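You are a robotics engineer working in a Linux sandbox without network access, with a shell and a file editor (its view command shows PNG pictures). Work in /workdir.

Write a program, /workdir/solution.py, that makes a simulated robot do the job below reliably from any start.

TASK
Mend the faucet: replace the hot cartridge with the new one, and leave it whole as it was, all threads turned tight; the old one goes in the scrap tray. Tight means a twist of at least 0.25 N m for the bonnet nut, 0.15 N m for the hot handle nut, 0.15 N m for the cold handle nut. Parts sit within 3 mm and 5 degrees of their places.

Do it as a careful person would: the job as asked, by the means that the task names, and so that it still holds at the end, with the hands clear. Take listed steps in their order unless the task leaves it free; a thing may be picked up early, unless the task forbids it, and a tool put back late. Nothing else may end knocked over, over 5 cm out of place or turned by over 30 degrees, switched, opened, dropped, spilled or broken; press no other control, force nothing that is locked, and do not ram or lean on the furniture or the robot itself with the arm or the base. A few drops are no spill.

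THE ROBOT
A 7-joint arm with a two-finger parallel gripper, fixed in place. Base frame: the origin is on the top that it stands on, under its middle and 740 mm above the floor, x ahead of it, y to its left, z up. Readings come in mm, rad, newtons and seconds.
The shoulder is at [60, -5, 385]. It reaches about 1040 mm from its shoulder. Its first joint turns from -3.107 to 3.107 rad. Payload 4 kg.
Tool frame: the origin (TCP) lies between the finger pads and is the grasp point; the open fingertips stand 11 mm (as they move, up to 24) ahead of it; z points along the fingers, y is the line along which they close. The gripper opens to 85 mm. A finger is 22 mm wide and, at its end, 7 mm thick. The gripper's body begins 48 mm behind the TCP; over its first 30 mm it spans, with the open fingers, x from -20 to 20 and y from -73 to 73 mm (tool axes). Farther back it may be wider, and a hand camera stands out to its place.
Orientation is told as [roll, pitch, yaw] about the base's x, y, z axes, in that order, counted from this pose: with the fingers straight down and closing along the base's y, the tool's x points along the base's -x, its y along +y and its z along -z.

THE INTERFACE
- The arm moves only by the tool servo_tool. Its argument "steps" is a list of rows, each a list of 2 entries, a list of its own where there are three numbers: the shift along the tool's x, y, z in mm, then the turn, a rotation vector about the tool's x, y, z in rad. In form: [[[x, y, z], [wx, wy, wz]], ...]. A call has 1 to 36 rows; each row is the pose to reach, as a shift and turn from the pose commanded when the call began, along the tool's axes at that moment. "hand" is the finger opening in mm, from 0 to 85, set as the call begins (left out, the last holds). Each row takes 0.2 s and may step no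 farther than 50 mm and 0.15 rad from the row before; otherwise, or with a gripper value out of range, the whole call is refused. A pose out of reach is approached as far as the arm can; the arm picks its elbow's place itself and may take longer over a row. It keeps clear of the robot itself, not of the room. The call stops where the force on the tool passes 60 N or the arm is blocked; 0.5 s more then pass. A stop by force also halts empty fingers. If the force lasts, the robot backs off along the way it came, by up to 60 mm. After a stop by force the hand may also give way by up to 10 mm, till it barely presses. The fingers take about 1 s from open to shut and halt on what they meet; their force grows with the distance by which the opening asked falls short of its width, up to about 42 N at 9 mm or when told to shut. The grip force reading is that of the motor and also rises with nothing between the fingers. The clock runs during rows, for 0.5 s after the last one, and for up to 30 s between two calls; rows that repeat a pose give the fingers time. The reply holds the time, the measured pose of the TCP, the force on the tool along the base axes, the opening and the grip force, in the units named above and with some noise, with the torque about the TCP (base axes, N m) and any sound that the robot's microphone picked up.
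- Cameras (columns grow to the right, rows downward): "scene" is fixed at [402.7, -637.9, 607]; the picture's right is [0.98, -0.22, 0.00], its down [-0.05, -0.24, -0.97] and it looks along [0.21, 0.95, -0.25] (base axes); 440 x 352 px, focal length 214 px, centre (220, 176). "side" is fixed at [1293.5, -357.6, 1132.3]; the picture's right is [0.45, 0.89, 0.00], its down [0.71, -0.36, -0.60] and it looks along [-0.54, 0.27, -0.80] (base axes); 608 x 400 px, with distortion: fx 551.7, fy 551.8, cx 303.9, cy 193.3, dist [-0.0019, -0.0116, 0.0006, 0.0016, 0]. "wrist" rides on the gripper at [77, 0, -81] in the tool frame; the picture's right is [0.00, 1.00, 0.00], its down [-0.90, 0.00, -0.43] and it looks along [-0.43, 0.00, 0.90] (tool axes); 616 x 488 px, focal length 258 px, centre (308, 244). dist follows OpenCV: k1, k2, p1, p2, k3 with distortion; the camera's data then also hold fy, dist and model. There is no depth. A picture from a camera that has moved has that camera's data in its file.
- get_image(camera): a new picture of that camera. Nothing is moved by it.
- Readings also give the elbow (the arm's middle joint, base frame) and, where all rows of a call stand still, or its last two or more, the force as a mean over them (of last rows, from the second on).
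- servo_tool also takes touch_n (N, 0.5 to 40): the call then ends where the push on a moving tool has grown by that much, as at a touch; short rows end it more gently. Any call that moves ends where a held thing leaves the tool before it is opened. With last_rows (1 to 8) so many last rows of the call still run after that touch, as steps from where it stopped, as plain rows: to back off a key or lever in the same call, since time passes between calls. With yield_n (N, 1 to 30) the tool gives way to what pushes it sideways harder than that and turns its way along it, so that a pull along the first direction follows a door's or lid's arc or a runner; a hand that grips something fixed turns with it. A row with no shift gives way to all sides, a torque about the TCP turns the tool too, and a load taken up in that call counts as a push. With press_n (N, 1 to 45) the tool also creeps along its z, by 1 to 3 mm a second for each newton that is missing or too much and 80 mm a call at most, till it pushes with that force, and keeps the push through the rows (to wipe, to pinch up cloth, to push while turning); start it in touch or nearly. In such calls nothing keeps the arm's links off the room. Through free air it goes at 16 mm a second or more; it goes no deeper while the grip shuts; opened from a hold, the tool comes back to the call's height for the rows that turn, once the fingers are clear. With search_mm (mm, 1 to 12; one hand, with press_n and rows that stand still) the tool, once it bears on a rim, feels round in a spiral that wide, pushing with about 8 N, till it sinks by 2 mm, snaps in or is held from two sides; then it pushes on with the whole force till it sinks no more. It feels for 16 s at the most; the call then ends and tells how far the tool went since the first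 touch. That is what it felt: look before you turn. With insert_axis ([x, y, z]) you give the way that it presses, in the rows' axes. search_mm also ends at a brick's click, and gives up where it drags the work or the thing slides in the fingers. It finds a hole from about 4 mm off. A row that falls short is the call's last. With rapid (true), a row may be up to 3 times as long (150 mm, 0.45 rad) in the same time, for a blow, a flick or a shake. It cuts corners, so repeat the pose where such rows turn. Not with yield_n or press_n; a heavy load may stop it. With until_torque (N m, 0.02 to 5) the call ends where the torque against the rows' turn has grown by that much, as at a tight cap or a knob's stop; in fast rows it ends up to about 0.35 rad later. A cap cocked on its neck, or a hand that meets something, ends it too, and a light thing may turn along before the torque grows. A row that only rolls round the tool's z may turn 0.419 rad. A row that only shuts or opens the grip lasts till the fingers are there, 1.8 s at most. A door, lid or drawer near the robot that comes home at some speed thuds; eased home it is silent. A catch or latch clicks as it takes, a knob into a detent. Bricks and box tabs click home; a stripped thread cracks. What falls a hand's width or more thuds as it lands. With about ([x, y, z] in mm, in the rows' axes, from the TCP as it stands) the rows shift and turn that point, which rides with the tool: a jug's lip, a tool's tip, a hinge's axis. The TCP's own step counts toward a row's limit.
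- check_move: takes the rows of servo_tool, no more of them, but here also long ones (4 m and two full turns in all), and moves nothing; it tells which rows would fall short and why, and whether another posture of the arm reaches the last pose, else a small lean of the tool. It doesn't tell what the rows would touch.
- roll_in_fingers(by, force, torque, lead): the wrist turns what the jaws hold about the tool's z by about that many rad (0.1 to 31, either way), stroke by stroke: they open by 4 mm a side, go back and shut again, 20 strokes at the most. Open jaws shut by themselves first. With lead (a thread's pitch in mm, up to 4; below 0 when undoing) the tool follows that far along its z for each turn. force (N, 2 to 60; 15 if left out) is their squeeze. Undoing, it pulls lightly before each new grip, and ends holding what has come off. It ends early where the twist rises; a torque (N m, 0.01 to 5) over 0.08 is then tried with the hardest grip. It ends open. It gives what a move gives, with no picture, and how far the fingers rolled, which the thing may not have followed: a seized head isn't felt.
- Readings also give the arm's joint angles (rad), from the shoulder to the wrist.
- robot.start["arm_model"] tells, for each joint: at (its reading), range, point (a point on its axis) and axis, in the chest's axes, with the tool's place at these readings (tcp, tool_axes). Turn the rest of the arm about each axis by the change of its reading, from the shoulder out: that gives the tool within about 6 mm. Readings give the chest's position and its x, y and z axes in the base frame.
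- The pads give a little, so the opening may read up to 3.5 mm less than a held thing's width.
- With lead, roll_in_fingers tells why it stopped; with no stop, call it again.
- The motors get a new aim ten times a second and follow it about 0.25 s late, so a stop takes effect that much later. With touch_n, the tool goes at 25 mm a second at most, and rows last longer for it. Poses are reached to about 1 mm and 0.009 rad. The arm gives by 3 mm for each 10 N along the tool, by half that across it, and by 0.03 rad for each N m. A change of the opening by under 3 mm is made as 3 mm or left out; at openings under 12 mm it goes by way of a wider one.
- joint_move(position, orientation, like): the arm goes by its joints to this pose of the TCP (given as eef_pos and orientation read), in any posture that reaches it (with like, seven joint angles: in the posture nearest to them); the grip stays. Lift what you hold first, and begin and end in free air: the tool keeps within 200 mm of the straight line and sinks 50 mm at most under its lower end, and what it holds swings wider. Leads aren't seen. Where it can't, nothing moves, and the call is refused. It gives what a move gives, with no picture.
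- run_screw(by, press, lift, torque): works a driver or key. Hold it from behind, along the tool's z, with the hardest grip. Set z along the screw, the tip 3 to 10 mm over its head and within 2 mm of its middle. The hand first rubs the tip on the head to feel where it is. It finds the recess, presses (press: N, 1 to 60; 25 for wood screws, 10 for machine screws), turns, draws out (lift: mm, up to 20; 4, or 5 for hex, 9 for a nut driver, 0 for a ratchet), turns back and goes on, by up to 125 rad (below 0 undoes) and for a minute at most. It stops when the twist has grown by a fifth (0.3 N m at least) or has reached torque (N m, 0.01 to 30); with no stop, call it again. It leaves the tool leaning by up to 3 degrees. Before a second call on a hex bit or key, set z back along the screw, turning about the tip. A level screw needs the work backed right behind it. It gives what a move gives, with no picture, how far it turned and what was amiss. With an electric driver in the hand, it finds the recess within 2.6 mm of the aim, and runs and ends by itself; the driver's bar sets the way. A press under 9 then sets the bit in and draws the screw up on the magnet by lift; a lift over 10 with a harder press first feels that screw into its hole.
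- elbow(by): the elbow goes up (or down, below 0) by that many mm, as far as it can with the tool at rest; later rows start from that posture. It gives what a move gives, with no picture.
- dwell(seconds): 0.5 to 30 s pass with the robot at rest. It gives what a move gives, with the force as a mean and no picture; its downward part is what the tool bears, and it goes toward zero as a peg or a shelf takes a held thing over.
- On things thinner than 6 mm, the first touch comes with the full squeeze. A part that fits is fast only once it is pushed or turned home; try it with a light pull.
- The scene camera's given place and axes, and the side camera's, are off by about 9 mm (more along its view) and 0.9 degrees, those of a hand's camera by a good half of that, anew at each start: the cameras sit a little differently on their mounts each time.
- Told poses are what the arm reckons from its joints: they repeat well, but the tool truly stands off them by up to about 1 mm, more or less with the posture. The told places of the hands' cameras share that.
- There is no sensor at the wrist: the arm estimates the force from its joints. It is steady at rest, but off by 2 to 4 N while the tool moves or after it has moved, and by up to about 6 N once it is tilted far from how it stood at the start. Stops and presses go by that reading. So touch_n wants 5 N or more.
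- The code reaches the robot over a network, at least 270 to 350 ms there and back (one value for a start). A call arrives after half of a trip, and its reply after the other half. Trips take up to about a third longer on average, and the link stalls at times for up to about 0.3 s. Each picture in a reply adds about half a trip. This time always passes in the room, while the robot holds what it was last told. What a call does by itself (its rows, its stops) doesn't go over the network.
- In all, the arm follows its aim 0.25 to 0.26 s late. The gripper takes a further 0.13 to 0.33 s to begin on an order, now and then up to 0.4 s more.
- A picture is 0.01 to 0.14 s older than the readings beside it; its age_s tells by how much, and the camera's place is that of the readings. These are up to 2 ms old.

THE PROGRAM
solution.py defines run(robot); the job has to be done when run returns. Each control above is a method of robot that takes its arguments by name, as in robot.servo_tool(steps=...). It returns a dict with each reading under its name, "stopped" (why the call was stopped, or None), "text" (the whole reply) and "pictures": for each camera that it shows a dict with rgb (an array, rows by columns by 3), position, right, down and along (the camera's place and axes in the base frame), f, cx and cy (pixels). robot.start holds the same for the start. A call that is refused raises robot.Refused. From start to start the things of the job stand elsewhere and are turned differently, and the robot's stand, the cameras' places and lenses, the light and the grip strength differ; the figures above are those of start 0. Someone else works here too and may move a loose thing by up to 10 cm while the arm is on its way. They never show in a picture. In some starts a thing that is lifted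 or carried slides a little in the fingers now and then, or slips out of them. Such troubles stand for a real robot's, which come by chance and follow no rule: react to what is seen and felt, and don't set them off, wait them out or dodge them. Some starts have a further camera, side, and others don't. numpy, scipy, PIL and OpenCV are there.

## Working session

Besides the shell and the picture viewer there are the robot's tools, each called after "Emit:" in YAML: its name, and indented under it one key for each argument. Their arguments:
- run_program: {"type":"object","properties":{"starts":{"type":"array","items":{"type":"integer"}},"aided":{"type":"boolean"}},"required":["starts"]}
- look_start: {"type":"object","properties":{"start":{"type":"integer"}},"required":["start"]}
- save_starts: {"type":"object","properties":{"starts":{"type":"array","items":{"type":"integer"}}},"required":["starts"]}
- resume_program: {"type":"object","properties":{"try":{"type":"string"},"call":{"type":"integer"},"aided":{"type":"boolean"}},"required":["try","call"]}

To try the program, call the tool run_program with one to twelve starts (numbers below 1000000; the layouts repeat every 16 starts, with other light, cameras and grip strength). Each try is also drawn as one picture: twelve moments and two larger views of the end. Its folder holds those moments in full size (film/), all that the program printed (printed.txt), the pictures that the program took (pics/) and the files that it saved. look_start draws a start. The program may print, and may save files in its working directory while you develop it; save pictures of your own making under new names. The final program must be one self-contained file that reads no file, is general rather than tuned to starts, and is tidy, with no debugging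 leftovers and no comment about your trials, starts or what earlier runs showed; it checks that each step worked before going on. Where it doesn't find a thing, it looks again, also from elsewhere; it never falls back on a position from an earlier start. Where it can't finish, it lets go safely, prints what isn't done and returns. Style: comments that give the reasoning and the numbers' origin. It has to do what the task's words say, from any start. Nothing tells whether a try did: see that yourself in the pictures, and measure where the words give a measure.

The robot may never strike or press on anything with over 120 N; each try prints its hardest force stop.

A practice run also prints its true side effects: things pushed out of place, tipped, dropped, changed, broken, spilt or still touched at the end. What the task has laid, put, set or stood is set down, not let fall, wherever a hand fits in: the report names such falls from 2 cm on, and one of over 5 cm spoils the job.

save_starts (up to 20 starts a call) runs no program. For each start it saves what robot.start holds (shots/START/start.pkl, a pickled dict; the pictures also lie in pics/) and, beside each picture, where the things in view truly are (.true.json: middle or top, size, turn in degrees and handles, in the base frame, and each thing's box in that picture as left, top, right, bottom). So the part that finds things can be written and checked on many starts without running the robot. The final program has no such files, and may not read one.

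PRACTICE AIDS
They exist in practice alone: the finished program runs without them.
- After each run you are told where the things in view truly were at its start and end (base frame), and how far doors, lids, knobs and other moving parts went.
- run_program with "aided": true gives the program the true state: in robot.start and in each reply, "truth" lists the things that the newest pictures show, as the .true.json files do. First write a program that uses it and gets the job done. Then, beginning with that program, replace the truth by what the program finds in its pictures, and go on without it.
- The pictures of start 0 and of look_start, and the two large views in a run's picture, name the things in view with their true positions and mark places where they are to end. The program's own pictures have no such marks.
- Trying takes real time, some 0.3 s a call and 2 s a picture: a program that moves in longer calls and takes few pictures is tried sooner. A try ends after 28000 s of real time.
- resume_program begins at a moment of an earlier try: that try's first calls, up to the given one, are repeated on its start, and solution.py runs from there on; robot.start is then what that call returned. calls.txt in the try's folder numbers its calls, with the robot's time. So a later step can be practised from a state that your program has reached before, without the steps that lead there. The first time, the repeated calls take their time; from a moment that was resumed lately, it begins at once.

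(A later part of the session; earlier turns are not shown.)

```bash
cd /workdir && cat src/a_geometry.py src/b_arm.py
```

```text
"""Replaces the hot cartridge of a two-handle faucet.

The hot side comes apart from the top (handle nut, cross handle, trim bell, bonnet nut), the parts wait
on the table, the old cartridge goes into the scrap tray, and the stack is rebuilt round the new one.

Everything is found with the wrist camera, whose mount is calibrated on the faucet's two index discs.
A part is recognised by laying the outline of its model over the edges in the pictures. Grips and ways
are planned against plain solids that stand for the things. Each step checks its result; after a mishap
the part is sought again, set upright if it has fallen over, and the step starts anew.

Lengths are in mm, angles in rad, forces in N, all in the base frame unless a name says otherwise.
"""
from collections import namedtuple
from contextlib import suppress
from dataclasses import dataclass, replace
from functools import cached_property, lru_cache
from itertools import chain, islice, product

import cv2
import numpy as np
from scipy import ndimage, optimize
from scipy.spatial.transform import Rotation

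UP = np.array([0.0, 0.0, 1.0])
TURN = 2 * np.pi


class Failure(Exception):
    """A step that could not be completed."""


class Mishap(Failure):
    """A grip that missed or was lost, or a thing that was not where it had been: worth another try."""


# ---------------------------------------------------------------------------------------- geometry


def vec(*values):
    return np.array(values, float)


def unit(v):
    return v / np.linalg.norm(v, axis=-1, keepdims=True)


def wrap(angle):
    return (angle + np.pi) % TURN - np.pi


def rot(rotvec):
    return Rotation.from_rotvec(rotvec).as_matrix()


def rotvec(R):
    return Rotation.from_matrix(R).as_rotvec()


def swing(a, b):
    """Rotation vector of the shortest turn from direction a to direction b."""
    axis = np.cross(a, b)
    sine = np.linalg.norm(axis)
    if sine < 1e-9:
        return np.zeros(3) if a @ b > 0 else np.pi * unit(np.cross(a, [0.6, 0.8, 0.1]))
    return axis / sine * np.arctan2(sine, a @ b)


class Pose(namedtuple("Pose", "p R")):
    """A frame: its origin p, and its axes as the columns of R."""

    def __matmul__(self, other):
        return Pose(self.p + self.R @ other.p, self.R @ other.R)

    def inverse(self):
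        return Pose(-self.R.T @ self.p, self.R.T)

    def out(self, points):
        """Points given in this frame, told in its parent frame."""
        return np.asarray(points, float) @ self.R.T + self.p

    def into(self, points):
        return (np.asarray(points, float) - self.p) @ self.R

    def raised(self, height):
        return Pose(self.p + height * UP, self.R)

    def shifted(self, shift):
        return Pose(self.p + shift, self.R)

    def backed(self, distance):
        """This frame, drawn back along its own z axis."""
        return Pose(self.p - distance * self.axis, self.R)

    def spun(self, angle, about):
        """This frame, turned about the upright line through a point."""
        R = rot(angle * UP)
        return Pose(about + R @ (self.p - about), R @ self.R)

    @property
    def axis(self):
        return self.R[:, 2]

    @property
    def tilt(self):
        return np.arccos(np.clip(self.R[2, 2], -1, 1))

    @property
    def yaw(self):
        return np.arctan2(self.R[1, 0], self.R[0, 0])


def upright(p, yaw=0.0):
    """A frame with its z axis straight up."""
    return Pose(np.array(p, float), rot(yaw * UP))


def ring(radius, count, height=0.0):
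    """Points evenly spread over a level circle round the z axis."""
    angles = np.arange(count) * TURN / count
    return np.column_stack([radius * np.cos(angles), radius * np.sin(angles), np.full(count, height)])


# --------------------------------------------------------------------------------------------- arm

# The tool's axes at orientation zero, and the wrist camera's place in the tool frame, as the robot's data tell.
FINGERS_DOWN = np.diag([-1.0, 1.0, -1.0])
CAMERA = vec(77, 0, -81)
# From arm_model: the shoulder, the wrist centre's distance behind the TCP, and how near and far the
# elbow's range lets that centre be (243 and 735), less a margin.
SHOULDER = vec(60, 0, 385)
WRIST_BACK = 309.5
REACH = (246.0, 720.0)
# The links' lengths, and the elbow with the upper arm upright. A wrist that is nearer to that point than the
# forearm is long would lean the upper arm backward, toward the post and the shelves behind the robot.
UPPER_ARM, FOREARM = 420.0, 314.0
ELBOW_UP = SHOULDER + UPPER_ARM * UP
# The last joint ends at 3.05; well before that the arm helps it by swinging its elbow far out.
ROLL_LIMIT = 2.5


def tool_axes(yaw, pitch=0.0):
    """Fingers down, then leaned about their closing line: a positive pitch raises the camera."""
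    return rot(yaw * UP) @ FINGERS_DOWN @ rot([0, pitch, 0])


def wrist_of(pose):
    return pose.p - WRIST_BACK * pose.axis


def bearing(point):
    """The point's direction from the shoulder, seen from above."""
    return np.arctan2(point[1] - SHOULDER[1], point[0] - SHOULDER[0])


def lean_and_roll(pose):
    """The tool's lean from straight down, and the last joint's angle with the elbow straight up."""
    lean = swing(-UP, pose.axis)
    level = rot(-lean) @ pose.R @ FINGERS_DOWN
    return lean, wrap(np.arctan2(level[1, 0], level[0, 0]) - bearing(wrist_of(pose)) + np.pi)


def shortfall(pose):
    """The shift that brings the wrist to where the arm can have it."""
    wrist = wrist_of(pose)
    outward = unit((wrist - SHOULDER) * [1, 1, 0])
    nearest = np.sqrt(max(FOREARM ** 2 - (wrist - ELBOW_UP)[2] ** 2, 0))
    offset = wrist - SHOULDER + outward * max(nearest - (wrist - SHOULDER) @ outward, 0)
    return SHOULDER + unit(offset) * np.clip(np.linalg.norm(offset), *REACH) - wrist


def elbow_of(pose):
    """Where the elbow is when it is not swung aside."""
    offset = wrist_of(pose) - SHOULDER
    distance = np.linalg.norm(offset)
    rise = np.arccos(np.clip((distance ** 2 + UPPER_ARM ** 2 - FOREARM ** 2) / (2 * distance * UPPER_ARM), -1, 1))
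    return SHOULDER + UPPER_ARM * rot(rise * unit(np.cross(offset, UP))) @ unit(offset)


def in_reach(pose):
    """The wrist bends by 2.04 at most. A lean turns the fifth joint, which uses up roll of the seventh."""
    lean, roll = lean_and_roll(pose)
    return (np.linalg.norm(shortfall(pose)) < 1 and pose.axis @ unit(wrist_of(pose) - elbow_of(pose)) > np.cos(1.9)
            and abs(roll) <= ROLL_LIMIT - max(np.linalg.norm(lean) - 0.15, 0))


def stretch(points):
    """The level distance of points from the shoulder."""
    return np.linalg.norm((points - SHOULDER)[..., :2], axis=-1)


def pulled_into_reach(pose):
    return Pose(pose.p + shortfall(pose), pose.R)


def leaned_into_reach(pose):
    """Makes up for the last 10 mm of reach by leaning the tool about its fingertips; the pads take that."""
    shift = shortfall(pose)
    shift *= 10 / max(np.linalg.norm(shift), 10)
    tips, R = pose.out([0, 0, 20]), rot(np.cross(shift, pose.axis) / WRIST_BACK) @ pose.R
    return Pose(tips - 20 * R[:, 2], R)


def tip_lead(opening):
    """How far the fingertips stand ahead of the TCP: 11 when open, 24 when shut, on links 57 long."""
    return 24.0 - 54.0 * (1 - np.sqrt(1 - (opening / 114.3 - 0.094) ** 2))


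def straight(a, b, step):
    """Rows on the straight way from a to b. They turn by 0.12 rad at most, of the 0.15 that a row may."""
    turn = rotvec(a.R.T @ b.R)
    count = int(max(np.linalg.norm(b.p - a.p) / step, np.linalg.norm(turn) / 0.12)) + 1
    return [Pose(a.p + (b.p - a.p) * s, a.R @ rot(turn * s)) for s in np.arange(1, count + 1) / count]


def sweep(a, b, step, roll_a=None):
    """Rows from a to b that swing the wrist round the shoulder and keep the last joint in its range."""
    def coordinates(pose):
        lean, roll = lean_and_roll(pose)
        wrist = wrist_of(pose)
        return np.r_[stretch(wrist), bearing(wrist), pose.p[2], roll, lean]

    def pose_at(c):
        R = rot(c[4:]) @ tool_axes(c[3] + c[1] - np.pi)
        p = SHOULDER + c[0] * vec(np.cos(c[1]), np.sin(c[1]), 0) + WRIST_BACK * R[:, 2]
        return pulled_into_reach(Pose(vec(p[0], p[1], c[2]), R))

    start, end = coordinates(a), coordinates(b)
    if roll_a is not None:
        start[3] = roll_a
    change = end - start
    angle = abs(change[3] + change[1]) + np.linalg.norm(change[4:])
    count = int(max(1.2 * np.linalg.norm(b.p - a.p) / step, angle / 0.12)) + 1
    return [pose_at(start + change * k / count) for k in range(1, count)] + [b]


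class Arm:
    """Absolute moves on top of servo_tool, whose rows count from the pose last commanded."""

    def __init__(self, robot):
        self.robot = robot
        self.reply = robot.start
        self.aim = self.pose        # the pose last commanded
        self.loaded = False         # whether the fingers are meant to hold something
        self.fell_short = False     # whether the present posture has failed to reach a pose
        self.shelf = None           # the solid that the elbow has to keep off

    @property
    def pose(self):
        """The tool's pose as last read."""
        R = Rotation.from_euler("xyz", self.reply["orientation"]).as_matrix() @ FINGERS_DOWN
        return Pose(np.array(self.reply["eef_pos"], float), R)

    @property
    def roll(self):
        """The tool's roll as lean_and_roll reckons it, but on the turn that the last joint is really on."""
        joint = self.reply["joint angles"][6]
        return joint + wrap(lean_and_roll(self.aim)[1] - joint)

    @property
    def opening(self):
        return self.reply["opening"]

    @property
    def contorted(self):
        """A lean past the forearm's line can leave the wrist folded the other way, its roll half a turn off."""
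        fifth, sixth = self.reply["joint angles"][4:6]
        return self.fell_short or abs(wrap(fifth)) > 2 or (sixth < -0.4 and self.aim.axis[2] < -0.95)

    def servo(self, rows, end, **options):
        """One call that ends on the pose end; True if it got there. Fingers that shut have lost their load."""
        self.reply = self.robot.servo_tool(steps=[[list(map(float, v)) for v in row] for row in rows], **options)
        done = not self.reply["stopped"] and "out of reach" not in self.reply["text"]
        self.aim = end if done else self.pose
        if self.loaded and (self.opening < 3 or "left the tool" in self.reply["text"]):
            raise Mishap("it slipped out of the fingers")
        return done

    def follow(self, poses, **options):
        """Runs the poses as rows and comes to rest on the last; False if it was stopped on the way."""
        poses = [row for a, b in zip([self.aim] + poses, poses) for row in straight(a, b, 45)]
        while poses:
            steps = [self.aim.inverse() @ pose for pose in poses[:22]]
            rows = [(step.p, rotvec(step.R)) for step in steps]
            # Toward half a turn, the rotation vectors of two rows may draw farther apart than is allowed.
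            gaps = np.linalg.norm(np.diff([turn for _, turn in rows], axis=0), axis=1)
            count = 1 + np.argmax(np.r_[gaps > 0.145, True])
            end, poses = poses[count - 1], poses[count:]
            if not self.servo(rows[:count] + rows[-1:] * (not poses), end, **options):
                return False
        return True

    def can_follow(self, poses):
        """Asks the arm, as the way that its wrist folds in a steep lean depends on how it got there."""
        picks = np.unique(np.linspace(0, len(poses) - 1, 36).astype(int))
        steps = [self.aim.inverse() @ poses[index] for index in picks]
        with suppress(self.robot.Refused):
            reply = self.robot.check_move(steps=[[step.p.tolist(), rotvec(step.R).tolist()] for step in steps])
            return "fall short" not in reply["text"]
        return False

    def trust_reading(self, share):
        """In free air a miss is partly joint friction, partly a wrong idea of the commanded pose.

        Friction leaves about 1 mm and 0.009 rad, so a miss of nearly three times that is all of the second kind.
        """
        miss = self.aim.inverse() @ self.pose
        turn = rotvec(miss.R)
        if np.linalg.norm(miss.p) > 2.5 or np.linalg.norm(turn) > 0.025:
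            share = 1.0
        self.aim = self.aim @ Pose(miss.p * share, rot(turn * share))

    def glide(self, poses):
        """A move through free air. If something stops it, it goes back by three rows."""
        way = [self.aim] + poses
        # The elbow swings aside by itself as the wrist rolls, so near the shelf it is watched every few rows.
        watched = self.shelf is not None and self.shelf.distance(SHOULDER) < UPPER_ARM + 60
        count = 5 if watched else len(poses)
        for first in range(0, len(poses), count):
            if watched:
                self.mind_elbow()
            if not self.follow(poses[first:first + count]):
                why, self.fell_short = self.reply["stopped"] or "out of reach", not self.reply["stopped"]
                reached = np.argmin([np.linalg.norm(pose.out(CAMERA) - self.pose.out(CAMERA)) for pose in way])
                self.follow(straight(self.aim, way[max(reached - 3, 0)], 10))
                raise Mishap("the arm was stopped in free air: " + why)
        self.trust_reading(0.3)

    def mind_elbow(self):
        """Raises the elbow again if it has swung toward the shelf, to within a link's thickness of touching."""
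        if self.shelf.distance(self.reply["elbow"]) < min(self.shelf.distance(elbow_of(self.aim)) - 20, 180):
            self.reply = self.robot.elbow(by=300)

    def line(self, goal, step=30.0):
        self.glide(straight(self.aim, goal, step))

    def settle(self, goal):
        """Goes to the goal, and again if the joints' friction left it over 0.9 mm or 0.009 rad away."""
        for _ in range(3):
            self.line(goal)
            miss = goal.inverse() @ self.pose
            if max(np.linalg.norm(miss.p), 100 * np.linalg.norm(rotvec(miss.R))) <= 0.9:
                break

    def stroke(self, angle, lead=0.0):
        """Rolls the tool about its z (clockwise from above), advancing by the lead for each turn."""
        # A row that only rolls may turn by 0.419 rad.
        count = int(abs(angle) / 0.4) + 1
        rows = [(vec(0, 0, lead * a / TURN), vec(0, 0, a)) for a in angle * np.arange(1, count + 1) / count]
        if not self.servo(rows, self.aim @ Pose(rows[-1][0], rot(rows[-1][1]))):
            raise Mishap("the wrist was stopped in a turn")

    def twist(self, angle, torque, lead):
        """Turns a nut on by the angle at most, and opens; True if it stood the torque."""
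        self.reply = self.robot.roll_in_fingers(by=angle, force=40, torque=torque, lead=lead)
        self.aim = self.pose
        return "rose to the torque" in (self.reply["stopped"] or "")

    def feel(self, goal, force=6.0, step=2.0):
        """Goes slowly toward the goal; True if a touch ended the move. The force reading wanders by 4 N."""
        return not self.follow(straight(self.aim, goal, step), touch_n=force)

    def shove(self, height, force):
        """Works the tool straight up or down by the height; False if that takes more than the force.

        Under load the arm gives sideways too, which would cock a part in its bore. So each short step is
        aimed anew from the reading, and at the end the load is let off.
        """
        start, way, done = self.aim, np.sign(height), False
        for _ in range(16):
            gone = self.pose.p[2] - start.p[2]
            done = (height - gone) * way < 1
            if done or -way * self.reply["contact_force"][2] > force:
                break
            self.follow([self.aim @ self.pose.inverse() @ leaned_into_reach(start.raised(gone + 4 * way))])
        self.follow(straight(self.aim, self.pose, 5))
        return done

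    def find_hole(self):
        """Feels round for 3 mm under a light push."""
        self.follow([self.aim] * 14, press_n=8, search_mm=3)
        self.aim = self.pose

    def unfold(self, toward):
        """Goes high up, then by the joints into the plain posture: elbow up, fingers down, facing the point."""
        self.follow([pulled_into_reach(pose) for pose in straight(self.aim, self.aim.raised(420 - self.aim.p[2]), 25)])
        angle, self.fell_short = float(bearing(toward)), False
        position = SHOULDER + vec(450 * np.cos(angle), 450 * np.sin(angle), 35)
        with suppress(self.robot.Refused):
            self.reply = self.robot.joint_move(position=position.tolist(), orientation=[0, 0, wrap(angle + np.pi)],
                                               like=[angle, 0.3, 0, 1.5, 0, 1.3, 0])
        self.aim = self.pose

    def grip(self, opening):
        self.servo([(np.zeros(3), np.zeros(3))], self.aim, hand=float(opening))

    def wait(self, seconds):
        self.reply = self.robot.dwell(seconds=seconds)

    def picture(self):
        return self.robot.get_image(camera="wrist")["pictures"]["wrist"]
```

```bash
cd /workdir && cat src/c_world.py
```

```text
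# ------------------------------------------------------------------------------------------ things

# The faucet's frame stands on the table under the hot valve; x points to the cold one, y away from
# the spout. The sizes of the faucet, its parts, the tray and the leaflet are measured on the things.
VALVE_SPACING = 202.0
DISC_HEIGHT = 142.0
DISC_RADIUS = 8.2
HOT_DISC, COLD_DISC = vec(0, 0, DISC_HEIGHT), vec(VALVE_SPACING, 0, DISC_HEIGHT)
BORE_TOP, STEM_TOP = 78.0, 135.0
TRAY_HALF, TRAY_FLOOR, TRAY_RIM = vec(75, 60), 4.0, 28.0
LEAFLET_HALF, LEAFLET_TOP, LEAFLET_DEPTH = 210.0, vec(0, 134, 265), 200.0


@dataclass(frozen=True, eq=False)
class Part:
    """A part of the hot valve, turned round its z axis. Its frame is at the middle of its foot."""
    name: str
    seat: float          # height of the foot in the whole faucet
    profile: tuple       # (radius, height) of its edges, from the rim of the lower hole to that of the upper
    paints: tuple        # (colour, radius, height) of rings on its coloured faces
    tips: float          # height of the fingertips over the foot when it is gripped from above,
    width: float         # and the opening then
    waist: float         # height of the middle of its widest stretch, where it is gripped when it has fallen
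    rests: tuple         # the tilts, in degrees, of the faces that it can rest on
    spoke: tuple = ()    # profile of the four spokes, if it has any
    flutes: int = 0      # how many lines along its side stand for its flutes or its streaks of light
    lead: float = 0.0    # pitch of the thread
    tight: float = 0.0   # the task's twist for it, N m

    @property
    def height(self):
        return self.profile[-1][1]

    @property
    def middle(self):
        return self.height / 2 * UP

    @property
    def radius(self):
        return self.spoke[-1][1] if self.spoke else max(radius for radius, _ in self.profile)

    @property
    def size(self):
        """How far it reaches from its middle."""
        return max(self.radius, self.height / 2)

    @cached_property
    def pieces(self):
        """The turned bodies that it is made of: (frame, profile)."""
        ways = ring(1, 4) if self.spoke else []
        return [(upright([0, 0, 0]), np.array(self.profile))] + [
            (Pose(self.middle, rot(swing(UP, way))), np.array(self.spoke)) for way in ways]

    @cached_property
    def points(self):
        """Points on all its rims."""
        return np.vstack([frame.out(ring(radius, 16, z)) for frame, profile in self.pieces for radius, z in profile])

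    def contains(self, points):
        """Which points lie inside it, by more than the few tenths that keep its own edges outside."""
        inside = False
        for frame, profile in self.pieces:
            x, y, z = np.moveaxis(frame.into(points), -1, 0)
            radius = np.interp(z, profile[:, 1], profile[:, 0]) - 0.4
            inside |= (np.hypot(x, y) < radius) & (z > profile[0, 1] + 0.3) & (z < profile[-1, 1] - 0.3)
        return inside

    def solids(self, place):
        """Cylinders that enclose it at this place."""
        steps = [((self.radius, 0), (0, self.height))] if self.spoke else zip(self.profile, self.profile[1:])
        return [post(place, 0, 0, max(r0, r1), z0, z1) for (r0, z0), (r1, z1) in steps if z1 > z0]

    def resting(self, attitude, spot):
        """Its place in this attitude, with its middle over the spot and its lowest point level with it."""
        return Pose(spot - attitude @ self.middle * [1, 1, 0] - (self.points @ attitude[2]).min() * UP, attitude)

    @cached_property
    def attitudes(self):
        """The ways that it can come to rest, upright first, so finely stepped that its ends move by 6 mm."""
        yaws = np.arange(0, TURN / 4 if self.spoke else TURN, 6 / self.size)
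        return [rot(yaw * UP) @ rot([0, np.radians(tilt), 0])
                for tilt in self.rests for yaw in (yaws if self.spoke or tilt % 180 else [0])]


NUT = Part("handle nut", 128, ((3.1, 0), (11.8, 0), (12.1, 11.3), (9, 14), (DISC_RADIUS, 14)),
           (("scarlet", 7.6, 14), ("scarlet", 6, 14), ("grey", 7.5, 0)),
           tips=2.5, width=25, waist=7, rests=(0, 90, 180), flutes=16, lead=0.8, tight=0.15)
HANDLE = Part("cross handle", 114, ((5, 0), (9.8, 0), (9.8, 14), (4.1, 14)), (),
              tips=2.8, width=31, waist=7, rests=(0,), spoke=((3.7, 10), (3.7, 21), (5, 23), (5, 27), (3, 30)))
BELL = Part("trim bell", 55, ((19.8, 0), (24, 0), (23.2, 39.5), (11.2, 52), (10.5, 55), (7.1, 55)),
            (("black", 8, 0), ("black", 15, 0)),
            tips=23, width=48, waist=22, rests=(0, 91, 134, 180), flutes=6)
BONNET = Part("bonnet nut", 64, ((15.5, 0), (19, 0), (19, 24.5), (17, 29), (6.9, 29)),
              (("brass", 17, 0), ("brass", 19, 8), ("brass", 19, 20), ("brass", 12, 29)),
              tips=14, width=38.5, waist=13, rests=(0, 90, 180), flutes=10, lead=1.5, tight=0.25)
NEW = Part("new cartridge", 56,
           ((11, 0), (11, 18), (11, 26.5), (11, 33), (6.1, 33), (6.1, 57), (3.8, 57), (3.8, 69), (2.5, 69),
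            (2.5, 78.5)),
           (("white", 11, 12), ("scarlet", 11, 21), ("scarlet", 11, 23.5), ("white", 8.6, 33), ("brass", 6.1, 41),
            ("brass", 6.1, 50), ("brass", 3.8, 63)),
           tips=38, width=12.8, waist=22, rests=(0, 90))
# The old cartridge has the same shape, but is green with verdigris.
OLD = replace(NEW, name="old cartridge", paints=(("green", 11, 30), ("green", 6.1, 45), ("green", 3.8, 63)))
COVERS = (NUT, HANDLE, BELL, BONNET)


class Solid(namedtuple("Solid", "pose half radius height")):
    """A prism that stands on its pose. Its base is a rectangle of these half sides, grown by the radius."""

    @property
    def top(self):
        return self.pose.p[2] + self.height

    def points(self, margin):
        """Points whose hull is the prism, widened by the margin."""
        xs, ys = np.outer(self.half, np.linspace(-1, 1, 5))
        core = np.array(list(product(xs, ys, np.linspace(0, self.height, 4))))
        return self.pose.out(core[:, None] + ring(self.radius + margin, 12)).reshape(-1, 3)

    def distance(self, points):
        """How far the points are from it; below zero inside."""
        local = self.pose.into(points)
        beside = abs(local[..., :2]) - self.half
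        flat = np.linalg.norm(np.maximum(beside, 0), axis=-1) + np.minimum(beside.max(axis=-1), 0) - self.radius
        tall = abs(local[..., 2] - self.height / 2) - self.height / 2
        return np.hypot(np.maximum(flat, 0), np.maximum(tall, 0)) + np.minimum(np.maximum(flat, tall), 0)


def post(frame, x, y, radius, foot, top):
    """A cylinder along the frame's z axis."""
    return Solid(frame @ upright([x, y, foot]), np.zeros(2), radius, top - foot)


def block(frame, xs, ys, zs):
    """A box over these ranges of the frame."""
    corner = upright([np.mean(xs), np.mean(ys), zs[0]])
    return Solid(frame @ corner, vec(xs[1] - xs[0], ys[1] - ys[0]) / 2, 0.0, zs[1] - zs[0])


TABLE = block(upright([0, 0, 0]), (-2000, 2000), (-2000, 2000), (-40, 0))
ROBOT_STAND = block(upright([0, 0, 0]), (-150, 165), (-150, 270), (0, 105))


def deck_board(faucet):
    return block(faucet, (-48, 250), (-50, 50), (39, 53))


def faucet_solids(faucet):
    """All of the faucet that stays in place."""
    middle = VALVE_SPACING / 2
    return [deck_board(faucet),
            block(faucet, (-48, -30), (-50, 50), (0, 40)),             # the deck's legs,
            block(faucet, (232, 250), (-50, 50), (0, 40)),
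            block(faucet, (-78, -48), (-20, 20), (0, 6)),              # and the tabs that bolt them down
            block(faucet, (250, 280), (-20, 20), (0, 6)),
            post(faucet, 0, 0, 26, 0, 55),                             # the hot valve's body
            post(faucet, 0, 0, 18, 55, 76),
            post(faucet, VALVE_SPACING, 0, 30, 0, DISC_HEIGHT),        # the cold valve
            post(faucet, middle, 0, 26, 0, 64),                        # the spout's foot, riser, run and outlet
            post(faucet, middle, 0, 14, 64, 150),
            Solid(faucet @ upright([middle, -50, 128]), vec(0, 47), 11, 34),
            post(faucet, middle, -97, 13, 94, 150)]


def wall_shelf(faucet):
    """The shelves on the wall behind the faucet; they hang at the elbow's height."""
    return block(faucet, (-2000, 2000), (385, 600), (760, 1200))


def tray_floor(tray):
    return block(tray, *np.outer(TRAY_HALF, [-1, 1]), (0, TRAY_FLOOR))


def tray_solids(tray):
    """The tray's four walls."""
    (x, y), wall = TRAY_HALF, 6
    sides = [((-x, -x + wall), (-y, y)), ((x - wall, x), (-y, y)), ((-x, x), (-y, -y + wall)), ((-x, x), (y - wall, y))]
    return [block(tray, xs, ys, (0, TRAY_RIM)) for xs, ys in sides]


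def leaflet_solids(leaflet):
    """The leaning sheet, and the room behind it that its stand takes. The frame is on its lower edge."""
    span = (-LEAFLET_HALF, LEAFLET_HALF)
    sheet = leaflet @ Pose(np.zeros(3), rot(swing(UP, unit(LEAFLET_TOP))))
    return [block(sheet, span, (0, 60), (-30, np.linalg.norm(LEAFLET_TOP))),
            block(leaflet, span, (60, LEAFLET_DEPTH), (0, 120))]


# A finger is 22 wide.
PAD_HALF = 11.0
# A part that is tilted by less than this stands; one that is within this of half a turn stands on its head.
STANDING = 0.25


def on_end(place):
    return not STANDING < place.tilt < np.pi - STANDING


def hand_boxes(opening):
    """Boxes (x, y and z ranges in the tool frame) round the fingers, the palm, the cameras and the wrist."""
    y, z = opening / 2, tip_lead(opening)
    finger = [((-PAD_HALF, PAD_HALF), (y, y + 8), (z - 10, z)),
              ((-PAD_HALF, PAD_HALF), (y, y + 14), (z - 30, z - 10)),
              ((-14, 14), (y, y + 20), (z - 42, z - 30)),
              ((-20, 20), (y - 3, y + 32), (z - 70, z - 42)),
              ((-20, 20), (20, max(y + 32, 66)), (-95, -55))]
    return (finger + [(xs, (-ys[1], -ys[0]), zs) for xs, ys, zs in finger]
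            + [((-38, 38), (-43, 43), (-130, -58)), ((60, 112), (-22, 22), (-118, -68)),
               ((-58, 89), (-48, 48), (-175, -122)), ((-48, 48), (-48, 48), (-330, -175))])


@lru_cache
def hand_points(opening):
    """Points on those boxes: 7 mm apart on the pads, and coarser with the distance from the TCP."""
    clouds = []
    for box in hand_boxes(opening):
        spacing = 7 + 0.12 * max(-box[2][1], 0)
        axes = [np.linspace(low, high, int((high - low) / spacing) + 2) for low, high in box]
        grid = np.stack(np.meshgrid(*axes), axis=-1)
        surface = np.ones(grid.shape[:3], bool)
        surface[1:-1, 1:-1, 1:-1] = False
        clouds.append(grid[surface])
    return np.vstack(clouds)


def clearance(solids, poses, points):
    """The least distance to any solid of points that ride on these poses."""
    cloud = np.vstack([pose.out(points) for pose in poses])
    return min(solid.distance(cloud).min() for solid in solids)


class Grip(namedtuple("Grip", "part held width spare", defaults=[12])):
    """How the pads have a part: its frame in the tool's, the opening then, and each finger's play on the way."""

    @property
    def opening(self):
        return round(self.width + 2 * self.spare)

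    @property
    def body(self):
        """The part's points in the tool frame."""
        return self.held.out(self.part.points)

    @property
    def way_in(self):
        """From this far back the fingertips are 12 mm short of the part."""
        return tip_lead(self.width) - self.body[:, 2].min() + 12


def grip_on(part, place, R, aside=0.0, higher=0.0, next_up=UP):
    """The tool's pose with the axes R on a part, and the grip.

    The pads reach 6 mm past the grip's point on the part's axis, or sit aside or higher by so much. The
    fingertips' corners stay off what the part rests on now, and off what it will rest on once the direction
    next_up has been turned upward.
    """
    by_spokes = part.spoke and abs(R[:, 1] @ place.R[:, :2]).max() > 0.9
    standing = place.tilt < STANDING and not by_spokes
    if standing:
        point, width, gap = part.tips + higher + 6, part.width, part.tips + higher
    elif abs(R[:, 1] @ place.axis) > 0.9:
        point, width, gap = part.height / 2, part.height, 2.5
    else:
        point, width, gap = part.waist, max(2 * part.radius, part.width), 2.5
    point, body = place.out(point * UP), place.out(part.points)

    def fingertips(offset):
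        """The point between the fingertips, this far to one side of the grip's point."""
        tips = point - R @ [offset, 0, -6]
        for up in (UP, next_up):
            tips += up * max((body @ up).min() + gap + PAD_HALF * abs(R[:, 0] @ up) - tips @ up, 0)
        return tips

    def inset(tips):
        """How far inside the pads' border the grip's point lies."""
        x, _, z = (tips - point) @ R
        return round(min(z, PAD_HALF - abs(x)), 1)

    # Leaning pads come lowest with one corner, so that is where they get most of a low part.
    tips = max((fingertips(aside + shift) for shift in ((0,) if standing else (0, 3, -3, 6, -6))), key=inset)
    pose = leaned_into_reach(Pose(tips - tip_lead(width) * R[:, 2], R))
    return pose, Grip(part, pose.inverse() @ place, width)
```

```bash
cd /workdir && cat src/d_vision.py
```

```text
# ------------------------------------------------------------------------------------------ vision

class View:
    """One wrist picture. The camera's told place is corrected by the error of its mount.

    Brightness and colour cast differ from camera to camera, so the colour maps are scaled by the wood of the
    table. Each ramps from 0 to 1 in the gap between its own material's value and that of the next one.
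    """

    def __init__(self, picture, tool, opening, mount_error):
        self.rgb = picture["rgb"].astype(np.float32)
        self.tool, self.opening = tool, opening
        axes = np.column_stack([picture[name] for name in ("right", "down", "along")])
        self.told = Pose(np.array(picture["position"], float), Rotation.from_matrix(axes).as_matrix())
        self.camera = self.told @ mount_error
        self.blurs = {}
        self.focal = picture["f"]
        self.centre = vec(picture["cx"], picture["cy"]) - 0.5

    def project(self, points, camera=None):
        """The pixels that show these points."""
        local = (camera or self.camera).into(points)
        return self.centre + self.focal * local[..., :2] / np.maximum(local[..., 2:], 1e-3)

    def sample(self, image, points):
        """The image where it shows these points; NaN beyond its border."""
        pixels = self.project(points).astype(np.float32)
        if not pixels.size:
            return np.zeros(pixels.shape[:-1] + image.shape[2:])
        flat = pixels.reshape(-1, pixels.shape[-2], 2)
        values = cv2.remap(np.float32(image), flat, None, cv2.INTER_LINEAR, borderValue=(np.nan,) * 4)
        return values.reshape(pixels.shape[:-1] + image.shape[2:])

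    def blot(self, image, bodies):
        """The image with NaN where it shows these convex bodies, each given by its points."""
        image = np.array(image, np.float32)
        for points in bodies:
            pixels = self.project(points[self.camera.into(points)[:, 2] > 3])
            if len(pixels):
                cv2.fillConvexPoly(image, cv2.convexHull(pixels.round().astype(np.int32)), np.nan)
        return image

    @cached_property
    def clear(self):
        """1 where the picture shows the room, NaN where the hand may hide it."""
        boxes = hand_boxes(self.opening)[:-3]
        return self.blot(np.ones(self.rgb.shape[:2]), [self.tool.out(list(product(*box))) for box in boxes])

    def share(self, amount):
        """A colour difference as a share of the brightness, so that shade does not change it."""
        return amount / (self.rgb.sum(axis=2) + 30)

    @cached_property
    def red(self):
        """About 0.45 on red paint, 0 on white, metal and wood, whose green lies midway from red to blue."""
        r, g, b = np.moveaxis(self.rgb, 2, 0)
        return np.maximum(self.share(r - g - abs(g - b)), 0)

    @cached_property
    def blue(self):
        return np.maximum(self.share(self.rgb[..., 2] - self.rgb[..., 0]), 0)

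    @cached_property
    def warmth(self):
        """Red over blue, scaled so that the wood, which fills most of a picture, has 1 under any cast."""
        smooth = cv2.GaussianBlur(self.rgb, (0, 0), 0.7) + 12
        warmth = np.log(smooth[..., 0] / smooth[..., 2]) * self.clear
        return warmth / max(np.nanpercentile(warmth, 65), 0.2)

    @cached_property
    def light(self):
        """Brightness, scaled so that the wood has 1."""
        light = self.rgb.mean(axis=2)
        return light / np.median(light[self.warmth > 0.8])

    @cached_property
    def grey(self):
        return ramp(self.warmth, 0.8, 0.55)

    @cached_property
    def white(self):
        return self.grey * ramp(self.light, 0.65, 0.95)

    @cached_property
    def black(self):
        return self.grey * ramp(self.light, 0.95, 0.65)

    @cached_property
    def flush(self):
        """Red over green, scaled so that the wood has 1."""
        smooth = cv2.GaussianBlur(self.rgb, (0, 0), 0.7) + 12
        flush = np.log(smooth[..., 0] / smooth[..., 1]) * self.clear
        return flush / max(np.median(flush[self.warmth > 0.8]), 0.08)

    @cached_property
    def scarlet(self):
        return ramp(self.flush, 1.6, 2.4)

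    @cached_property
    def brass(self):
        return ramp(self.warmth, 1.45, 1.85) * ramp(self.red, 0.3, 0.2)

    @cached_property
    def green(self):
        return ramp(self.flush, 0.6, 0.3) * ramp(self.warmth, 0.4, 0.6)

    @cached_property
    def edges(self):
        """Each pixel's edge as a vector at twice its angle, so that light to dark equals dark to light.

        Its length is a half at a change of 4 % a pixel, which is well over the wood's grain, and 1 at most.
        """
        logs = np.log(cv2.GaussianBlur(self.rgb, (0, 0), 0.8) + 15)
        dx, dy = (cv2.Sobel(logs, -1, *order) / 8 for order in ((1, 0), (0, 1)))
        doubled = np.dstack([(dx * dx - dy * dy).mean(axis=2), (2 * dx * dy).mean(axis=2)])
        size = np.linalg.norm(doubled, axis=2, keepdims=True) + 1e-12
        return doubled / (size + 0.04 * np.sqrt(size))

    def blurred_edges(self, pixels):
        """The edges, spread so that an outline finds them from this far off."""
        if pixels not in self.blurs:
            edges = cv2.GaussianBlur(self.edges, (0, 0), pixels) if pixels else self.edges
            self.blurs[pixels] = edges * self.clear[..., None]
        return self.blurs[pixels]

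    @cached_property
    def clutter(self):
        """Strong edges, less most of those that all run one way, as a shadow's border does."""
        size = np.linalg.norm(self.edges, axis=2, keepdims=True) + 1e-9
        strong = ramp(size, 0.4, 0.7)
        aligned = np.linalg.norm(cv2.GaussianBlur(self.edges / size * strong, (0, 0), 5), axis=2)
        share = aligned / (cv2.GaussianBlur(strong, (0, 0), 5) + 1e-6)
        return strong[..., 0] * (1 - 0.7 * share ** 2) * self.clear


def ramp(values, zero, one):
    """0 up to the value zero, 1 from the value one on, and linear between them."""
    return np.clip((values - zero) / (one - zero), 0, 1)


def level_grid(centre, half, step):
    """Points on a level square round the centre, as rows by columns by 3."""
    offsets = np.arange(-half, half + step / 2, step)
    return centre + np.stack([*np.meshgrid(offsets, offsets), np.zeros((len(offsets),) * 2)], axis=-1)


def peaks(scores, spacing, floor, count):
    """Indices of the highest local maxima above the floor, best first."""
    found = np.argwhere((scores == ndimage.maximum_filter(scores, spacing)) & (scores > floor))
    return [tuple(index) for index in sorted(found, key=lambda index: -scores[tuple(index)])[:count]]


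def find_discs(view, colour, near, within):
    """Centres of the coloured index discs, taken to be level with the point near, best first."""
    grid = level_grid(near, within + 14, 1.0)
    patch = np.nan_to_num(view.sample(colour, grid))
    distance = np.linalg.norm(level_grid(np.zeros(3), 14, 1.0), axis=2)
    inside, outside = distance < DISC_RADIUS, (distance > DISC_RADIUS + 2) & (distance < 14)
    scores = cv2.filter2D(patch, -1, inside / inside.sum() - 2 * outside / outside.sum())
    centres = [fit_disc(view, colour, grid[index]) for index in peaks(scores, 15, 0.05, 4)]
    return [centre for centre in centres if centre is not None and np.linalg.norm(centre - near) < within]


def fit_disc(view, colour, centre):
    """The centre of the circle where the colour ends, or None if that is no circle of the right size."""
    spokes, radii = ring(1.0, 36), np.arange(5.5, 12, 0.1)
    for _ in range(3):
        profiles = np.nan_to_num(view.sample(colour, centre + spokes[:, None] * radii[:, None]))
        ends = radii[ndimage.gaussian_filter1d(profiles, 5, axis=1, order=1).argmin(axis=1)]
        design = np.column_stack([spokes[:, :2], np.ones(len(spokes))])
        fit = optimize.least_squares(lambda x: design @ x - ends, [0, 0, DISC_RADIUS], loss="cauchy", f_scale=0.3)
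        centre = centre + vec(*fit.x[:2], 0)
    is_round = np.median(abs(fit.fun)) < 0.4
    return centre if is_round and abs(fit.x[2] - DISC_RADIUS) < 1.1 else None


def spot_faucet(view):
    """Frames of the faucet that this picture allows: a red and a blue disc, the valves' distance apart.

    Before it is calibrated, the camera's mount can put that distance off by a centimetre.
    """
    below = vec(*view.camera.p[:2], DISC_HEIGHT)
    hots, colds = (find_discs(view, colour, below, 550) for colour in (view.red, view.blue))
    return [upright(hot * [1, 1, 0], np.arctan2(*(cold - hot)[1::-1])) for hot in hots for cold in colds
            if abs(np.linalg.norm(cold - hot) - VALVE_SPACING) < 14]


def calibrate(sightings, faucet):
    """Fits the camera's mount and the faucet's frame to sightings of the discs: (view, disc, pixel).

    Returns both, and the median miss in pixels. The mount is told to be off by about 5 mm and 0.01 rad.
    """
    def unpack(x):
        return Pose(x[:3] * 5, rot(x[3:6] * 0.01)), upright(vec(x[6], x[7], 0), x[8])

    def misses(x):
        error, frame = unpack(x)
        seen = [view.project(frame.out(disc), view.told @ error) - pixel for view, disc, pixel in sightings]
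        return np.r_[np.ravel(seen), 0.4 * x[:6]]

    fit = optimize.least_squares(misses, np.r_[np.zeros(6), faucet.p[:2], faucet.yaw], loss="soft_l1")
    return *unpack(fit.x), np.median(abs(fit.fun[:-6]))


def spread(points, places):
    """The points of a thing at each of its possible places, given as rows of x, y and yaw."""
    x, y, yaw = places.T[:, :, None]
    cos, sin = np.cos(yaw), np.sin(yaw)
    return np.stack([x + cos * points[:, 0] - sin * points[:, 1], y + sin * points[:, 0] + cos * points[:, 1],
                     np.broadcast_to(points[:, 2], (len(places), len(points)))], axis=-1)


def climb(score, start, steps, rounds=4, count=5):
    """The best parameters near the start, on ever finer grids, and their score."""
    offsets = np.array(list(product(*[np.linspace(-step, step, count) for step in steps])))
    for scale in 0.5 ** np.arange(rounds):
        scores = score(start + offsets * scale)
        start = start + offsets[scores.argmax()] * scale
    return start, scores.max()


def fit_patch(views, colour, frame, border, xs, ys, yaws):
    """Finds a thing of one colour by its border: points on it, and the ways outward from them.

    The grids are in the frame. The score is the colour's mean step across the border in the picture
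    that shows it best, so a border half out of sight scores a half at most.
    """
    def steps(places, width):
        sides = [frame.out(spread(border[0] + side * width * border[1], places)) for side in (-1, 1)]
        seen = [[view.sample(getattr(view, colour), points) for points in sides] for view in views]
        return np.array([np.nan_to_num(inner - outer).mean(axis=1) for inner, outer in seen])

    places, spacing = np.array(list(product(xs, ys, yaws))), [grid[1] - grid[0] for grid in (xs, ys, yaws)]
    scores = np.concatenate([steps(some, spacing[0]).sum(axis=0) for some in np.array_split(places, 20)])
    start = places[scores.argmax()]
    best, _ = climb(lambda near: sum(steps(near, width).sum(axis=0) for width in (2, 5, 10)), start, spacing)
    return frame @ upright([*best[:2], 0], best[2]), steps(best[None], 6).max()


def polygon_border(corners, count):
    """Points along the lines from corner to corner, and the ways to their right within the polygon's plane."""
    corners = np.array(corners, float)
    normal = unit(np.cross(corners[1] - corners[0], corners[2] - corners[1]))
    shares = np.linspace(0.08, 0.92, count)[:, None]
    lines = list(zip(corners, corners[1:]))
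    return (np.vstack([a + shares * (b - a) for a, b in lines]),
            np.repeat([unit(np.cross(b - a, normal)) for a, b in lines], count, axis=0))


def find_tray(views, near, within):
    """The black tray's frame, and its score. Its border is taken a little under the rim."""
    (x, y), z = TRAY_HALF - 2, TRAY_RIM - 6
    border = polygon_border([(x, y, z), (-x, y, z), (-x, -y, z), (x, -y, z), (x, y, z)], 6)
    grid = np.arange(-within, within + 1, 16.0)
    return fit_patch(views, "black", upright(near), border, grid, grid, np.arange(0, np.pi, np.pi / 12))


def find_leaflet(views, faucet):
    """The leaflet leans behind the faucet and faces it; its lower edge and the foot of its sides are sought."""
    foot, rise = vec(LEAFLET_HALF, 0, 0), 0.5 * LEAFLET_TOP
    border = polygon_border([rise - foot, -foot, foot, rise + foot], 9)
    return fit_patch(views, "white", faucet, border, np.arange(-400, 601, 16.0), np.arange(60, 420, 16.0),
                     np.arange(-0.6, 0.61, 0.08))


def find_table_edge(views, faucet):
    """How far the table reaches in front of the faucet: the one line there that all pictures agree on."""
    xs, ys = np.arange(-200, 500, 5.0), np.arange(-75, -400, -1.0)
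    grid = faucet.out(np.stack([*np.meshgrid(xs, ys), np.zeros((len(ys), len(xs)))], axis=-1))
    strips = np.array([view.sample(view.light * view.clear, grid) for view in views])
    slopes = np.nan_to_num(np.clip(strips[:, :-6] - strips[:, 6:], -0.15, 0.15)).sum(axis=(0, 2))
    return ys[3 + abs(slopes).argmax()]


def outline(part, eye, spacing):
    """The edges of a part that an eye in its frame sees: points, and the piece of line that each stands for."""
    points, lines = [], []
    for frame, profile in part.pieces:
        x, y, z = frame.into(eye)
        rims = profile[profile[:, 0] > 3] if frame.axis[2] > 0.5 else []
        own = [ring(radius, int(TURN * radius / spacing) + 4, height) for radius, height in rims]
        ways = [np.cross(UP, rim) * TURN / len(rim) for rim in own]
        for (r0, z0), (r1, z1) in zip(profile, profile[1:]):
            # A cone's flank is seen edge on where its normal is square to the line of sight.
            cosine = (r0 + (r1 - r0) * (z - z0) / (z1 - z0)) / (np.hypot(x, y) + 1e-9) if z1 > z0 else 1
            count = int(np.hypot(r1 - r0, z1 - z0) / spacing) + 1
            flanks = np.arctan2(y, x) + vec(-1, 1) * np.arccos(cosine) if abs(cosine) < 1 else []
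            for angle in [*flanks, *np.linspace(0, TURN, part.flutes * (z1 > z0 + 5), endpoint=False)]:
                a, b = (vec(r * np.cos(angle), r * np.sin(angle), h) for r, h in ((r0, z0), (r1, z1)))
                own.append(a + np.outer(np.arange(0.5, count), b - a) / count)
                ways.append(np.tile((b - a) / count, (count, 1)))
        points += [frame.out(piece) for piece in own]
        lines += [piece @ frame.R.T for piece in ways]
    points, lines = np.vstack(points), np.vstack(lines)
    seen = in_sight(part, points, eye)
    return points[seen], lines[seen]


def in_sight(part, points, eye):
    """Which of the part's own points it does not hide from the eye."""
    ways = unit(eye - points)[:, None] * vec(1.5, 3, 5, 8, 12, 17, 24, 33, 45)[:, None]
    return ~part.contains(points[:, None] + ways).any(axis=1)


def unhidden(points, eye, solids):
    """Which points no solid hides from the eye."""
    seen = np.ones(len(points), bool)
    for solid in solids:
        way = points[:, None] + (eye - points)[:, None] * np.linspace(0.15, 0.9, 16)[:, None] ** 2
        seen &= solid.distance(way).min(axis=1) > 0
    return seen


class Sketch:
    """What one picture would show of a part at a place, for scoring small motions of the part.

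    A motion is a row of six: a shift, and a turn about the part's middle.
    """

    def __init__(self, view, part, place, solids=(), spacing=2.0):
        self.view, self.pivot = view, place.out(part.middle)
        eye = place.into(view.camera.p)
        points, lines = outline(part, eye, spacing)
        drawn = view.project(place.out(points + lines)) - view.project(place.out(points))
        self.scale = view.focal / max(view.camera.into(self.pivot)[2], 1)
        self.whole = np.linalg.norm(drawn, axis=1).sum() / self.scale
        seen = unhidden(place.out(points), view.camera.p, solids)
        self.points, drawn = place.out(points[seen]), drawn[seen]
        self.lengths = np.linalg.norm(drawn, axis=1) / self.scale
        doubled = 2 * np.arctan2(drawn[:, 1], drawn[:, 0])
        self.normals = -np.column_stack([np.cos(doubled), np.sin(doubled)])
        rings = [(colour, ring(radius, 12, height)) for colour, radius, height in part.paints]
        rings = [(colour, place.out(dots[in_sight(part, dots, eye)])) for colour, dots in rings]
        self.paints = [(getattr(view, colour), dots[unhidden(dots, view.camera.p, solids)]) for colour, dots in rings]

    def sample(self, image, points, motions):
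        """The image at the points, in one row for each motion."""
        turns = Rotation.from_rotvec(motions[:, 3:]).as_matrix()
        moved = (points - self.pivot) @ turns.transpose(0, 2, 1) + (self.pivot + motions[:, :3])[:, None]
        return self.view.sample(image, moved)

    def edge_hits(self, motions, blur):
        """Up to 1 where an edge runs along the outline, down to -1 where one crosses it; the blur is in mm."""
        image = self.view.blurred_edges(min(round(blur * self.scale), 6))
        return (self.sample(image, self.points, motions) * self.normals).sum(axis=2)

    def score(self, motions, blur):
        """Evidence for the part, in mm of matched outline.

        What is in the picture but does not match counts against it. A dot of colour weighs as much as 2 mm.
        """
        score = np.nan_to_num(self.edge_hits(motions, blur) - 0.15 / (1 + blur)) @ self.lengths
        for image, dots in self.paints:
            score += 2 * np.nan_to_num(self.sample(image, dots, motions) - 0.35).sum(axis=1)
        return score

    def tally(self):
        """The length of outline that is matched, that is in the picture, and that there is."""
        hits = self.edge_hits(np.zeros((1, 6)), 0)[0]
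        shown = np.isfinite(hits)
        return hits[shown] @ self.lengths[shown], self.lengths[shown].sum(), self.whole


# A place for a part, its score, the share of the outline in view that is matched, and the share that is in view.
Fit = namedtuple("Fit", "place score agreement shown")
NO_FIT = Fit(None, 0.0, 0.0, 0.0)


def freedoms(shifts=(), turns=()):
    """The shifts and the turns as rows of motions."""
    return np.array([np.r_[shift, 0, 0, 0] for shift in shifts] + [np.r_[0, 0, 0, turn] for turn in turns])


def refine(views, part, place, free, solids=()):
    """Moves the place within the freedoms, rows of motions that span the search, to fit the pictures."""
    for blur, share in ((2, 1), (1, 0.4), (0, 0.15)):
        sketches = [Sketch(view, part, place, solids) for view in views]
        best, score = climb(lambda mix: sum(sketch.score(mix @ free, blur) for sketch in sketches),
                            np.zeros(len(free)), np.full(len(free), share), 3, 5 if len(free) < 5 else 3)
        motion, pivot = best @ free, sketches[0].pivot
        place = Pose(pivot + motion[:3] + rot(motion[3:]) @ (place.p - pivot), rot(motion[3:]) @ place.R)
    matched, shown, whole = np.sum([Sketch(view, part, place, solids).tally() for view in views], axis=0)
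    return Fit(place, score, matched / max(shown, 1), shown / whole)


def shows_underside(views, handle):
    """The handle's hole is 8.5 wide on top, and chamfered to about 10 below."""
    radii, widths = np.arange(2, 7.5, 0.1), []
    rays = handle.out(ring(1.0, 36)[:, None] * radii[:, None] + HANDLE.height * UP)
    for view in views:
        profiles = view.sample(view.light * view.clear, rays)
        off_face = abs(profiles - profiles[:, -8:].mean(axis=1, keepdims=True))
        ends = np.where(off_face > 0.45 * np.median(off_face[:, :8]), radii, 0).max(axis=1)
        widths += [np.percentile(ends[:18] + ends[18:], 75)] if ends.all() else []
    return bool(widths) and np.median(widths) > 9.25


def odd_spots(views, grid, top, size, solids):
    """Where on a top the pictures show clutter of this size that no solid accounts for: (strength, spot)."""
    level = top.top
    bodies = [np.maximum(solid.points(4), [-np.inf, -np.inf, level]) for solid in solids if solid.top > level + 1]
    seen = np.array([view.sample(view.blot(view.clutter, bodies), grid + (level + size) * UP) for view in views])
    blur = (3 + size / 2) / np.linalg.norm(grid[0, 1] - grid[0, 0])
    amount = ndimage.gaussian_filter(np.nansum(seen, axis=0), blur)
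    weight = ndimage.gaussian_filter(np.isfinite(seen).sum(axis=0, dtype=float), blur)
    density = amount / (weight + 0.5) * (top.distance(grid + level * UP) < 1)
    return [(density[index], grid[index] + (level + size) * UP) for index in peaks(density, 11, 0.02, 12)]


def views_of(views, point, solids):
    """The three nearest pictures that show the room round the point."""
    probes = point + ring(12, 6)
    showing = [view for view in views
               if (np.isfinite(view.sample(view.clear, probes)) & unhidden(probes, view.camera.p, solids)).any()]
    return sorted(showing, key=lambda view: np.linalg.norm(view.camera.p - point))[:3]


def scan(views, part, spot, top, solids):
    """The three likeliest places of the part on a top, within about its own size of the spot."""
    shifts = level_grid(np.zeros(3), 12 + 3 * (part.size // 5), 3.0).reshape(-1, 3)
    thickness = min(part.radius, part.height / 2)
    room = np.min([solid.distance(spot + shifts + thickness * UP) for solid in solids], axis=0)
    shifts = shifts[(top.distance(spot + shifts) < 1) & (room > 2)]
    options = []
    for attitude in part.attitudes if len(shifts) and views else []:
        # The outline changes little over so short a way, so one sketch serves for all the shifts.
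        place = part.resting(attitude, spot)
        scores = sum(Sketch(view, part, place, spacing=4).score(freedoms(shifts), 1.5) for view in views)
        options.append((scores.max(), place.shifted(shifts[scores.argmax()])))
    return [place for _, place in sorted(options, key=lambda option: -option[0])[:3]]
```

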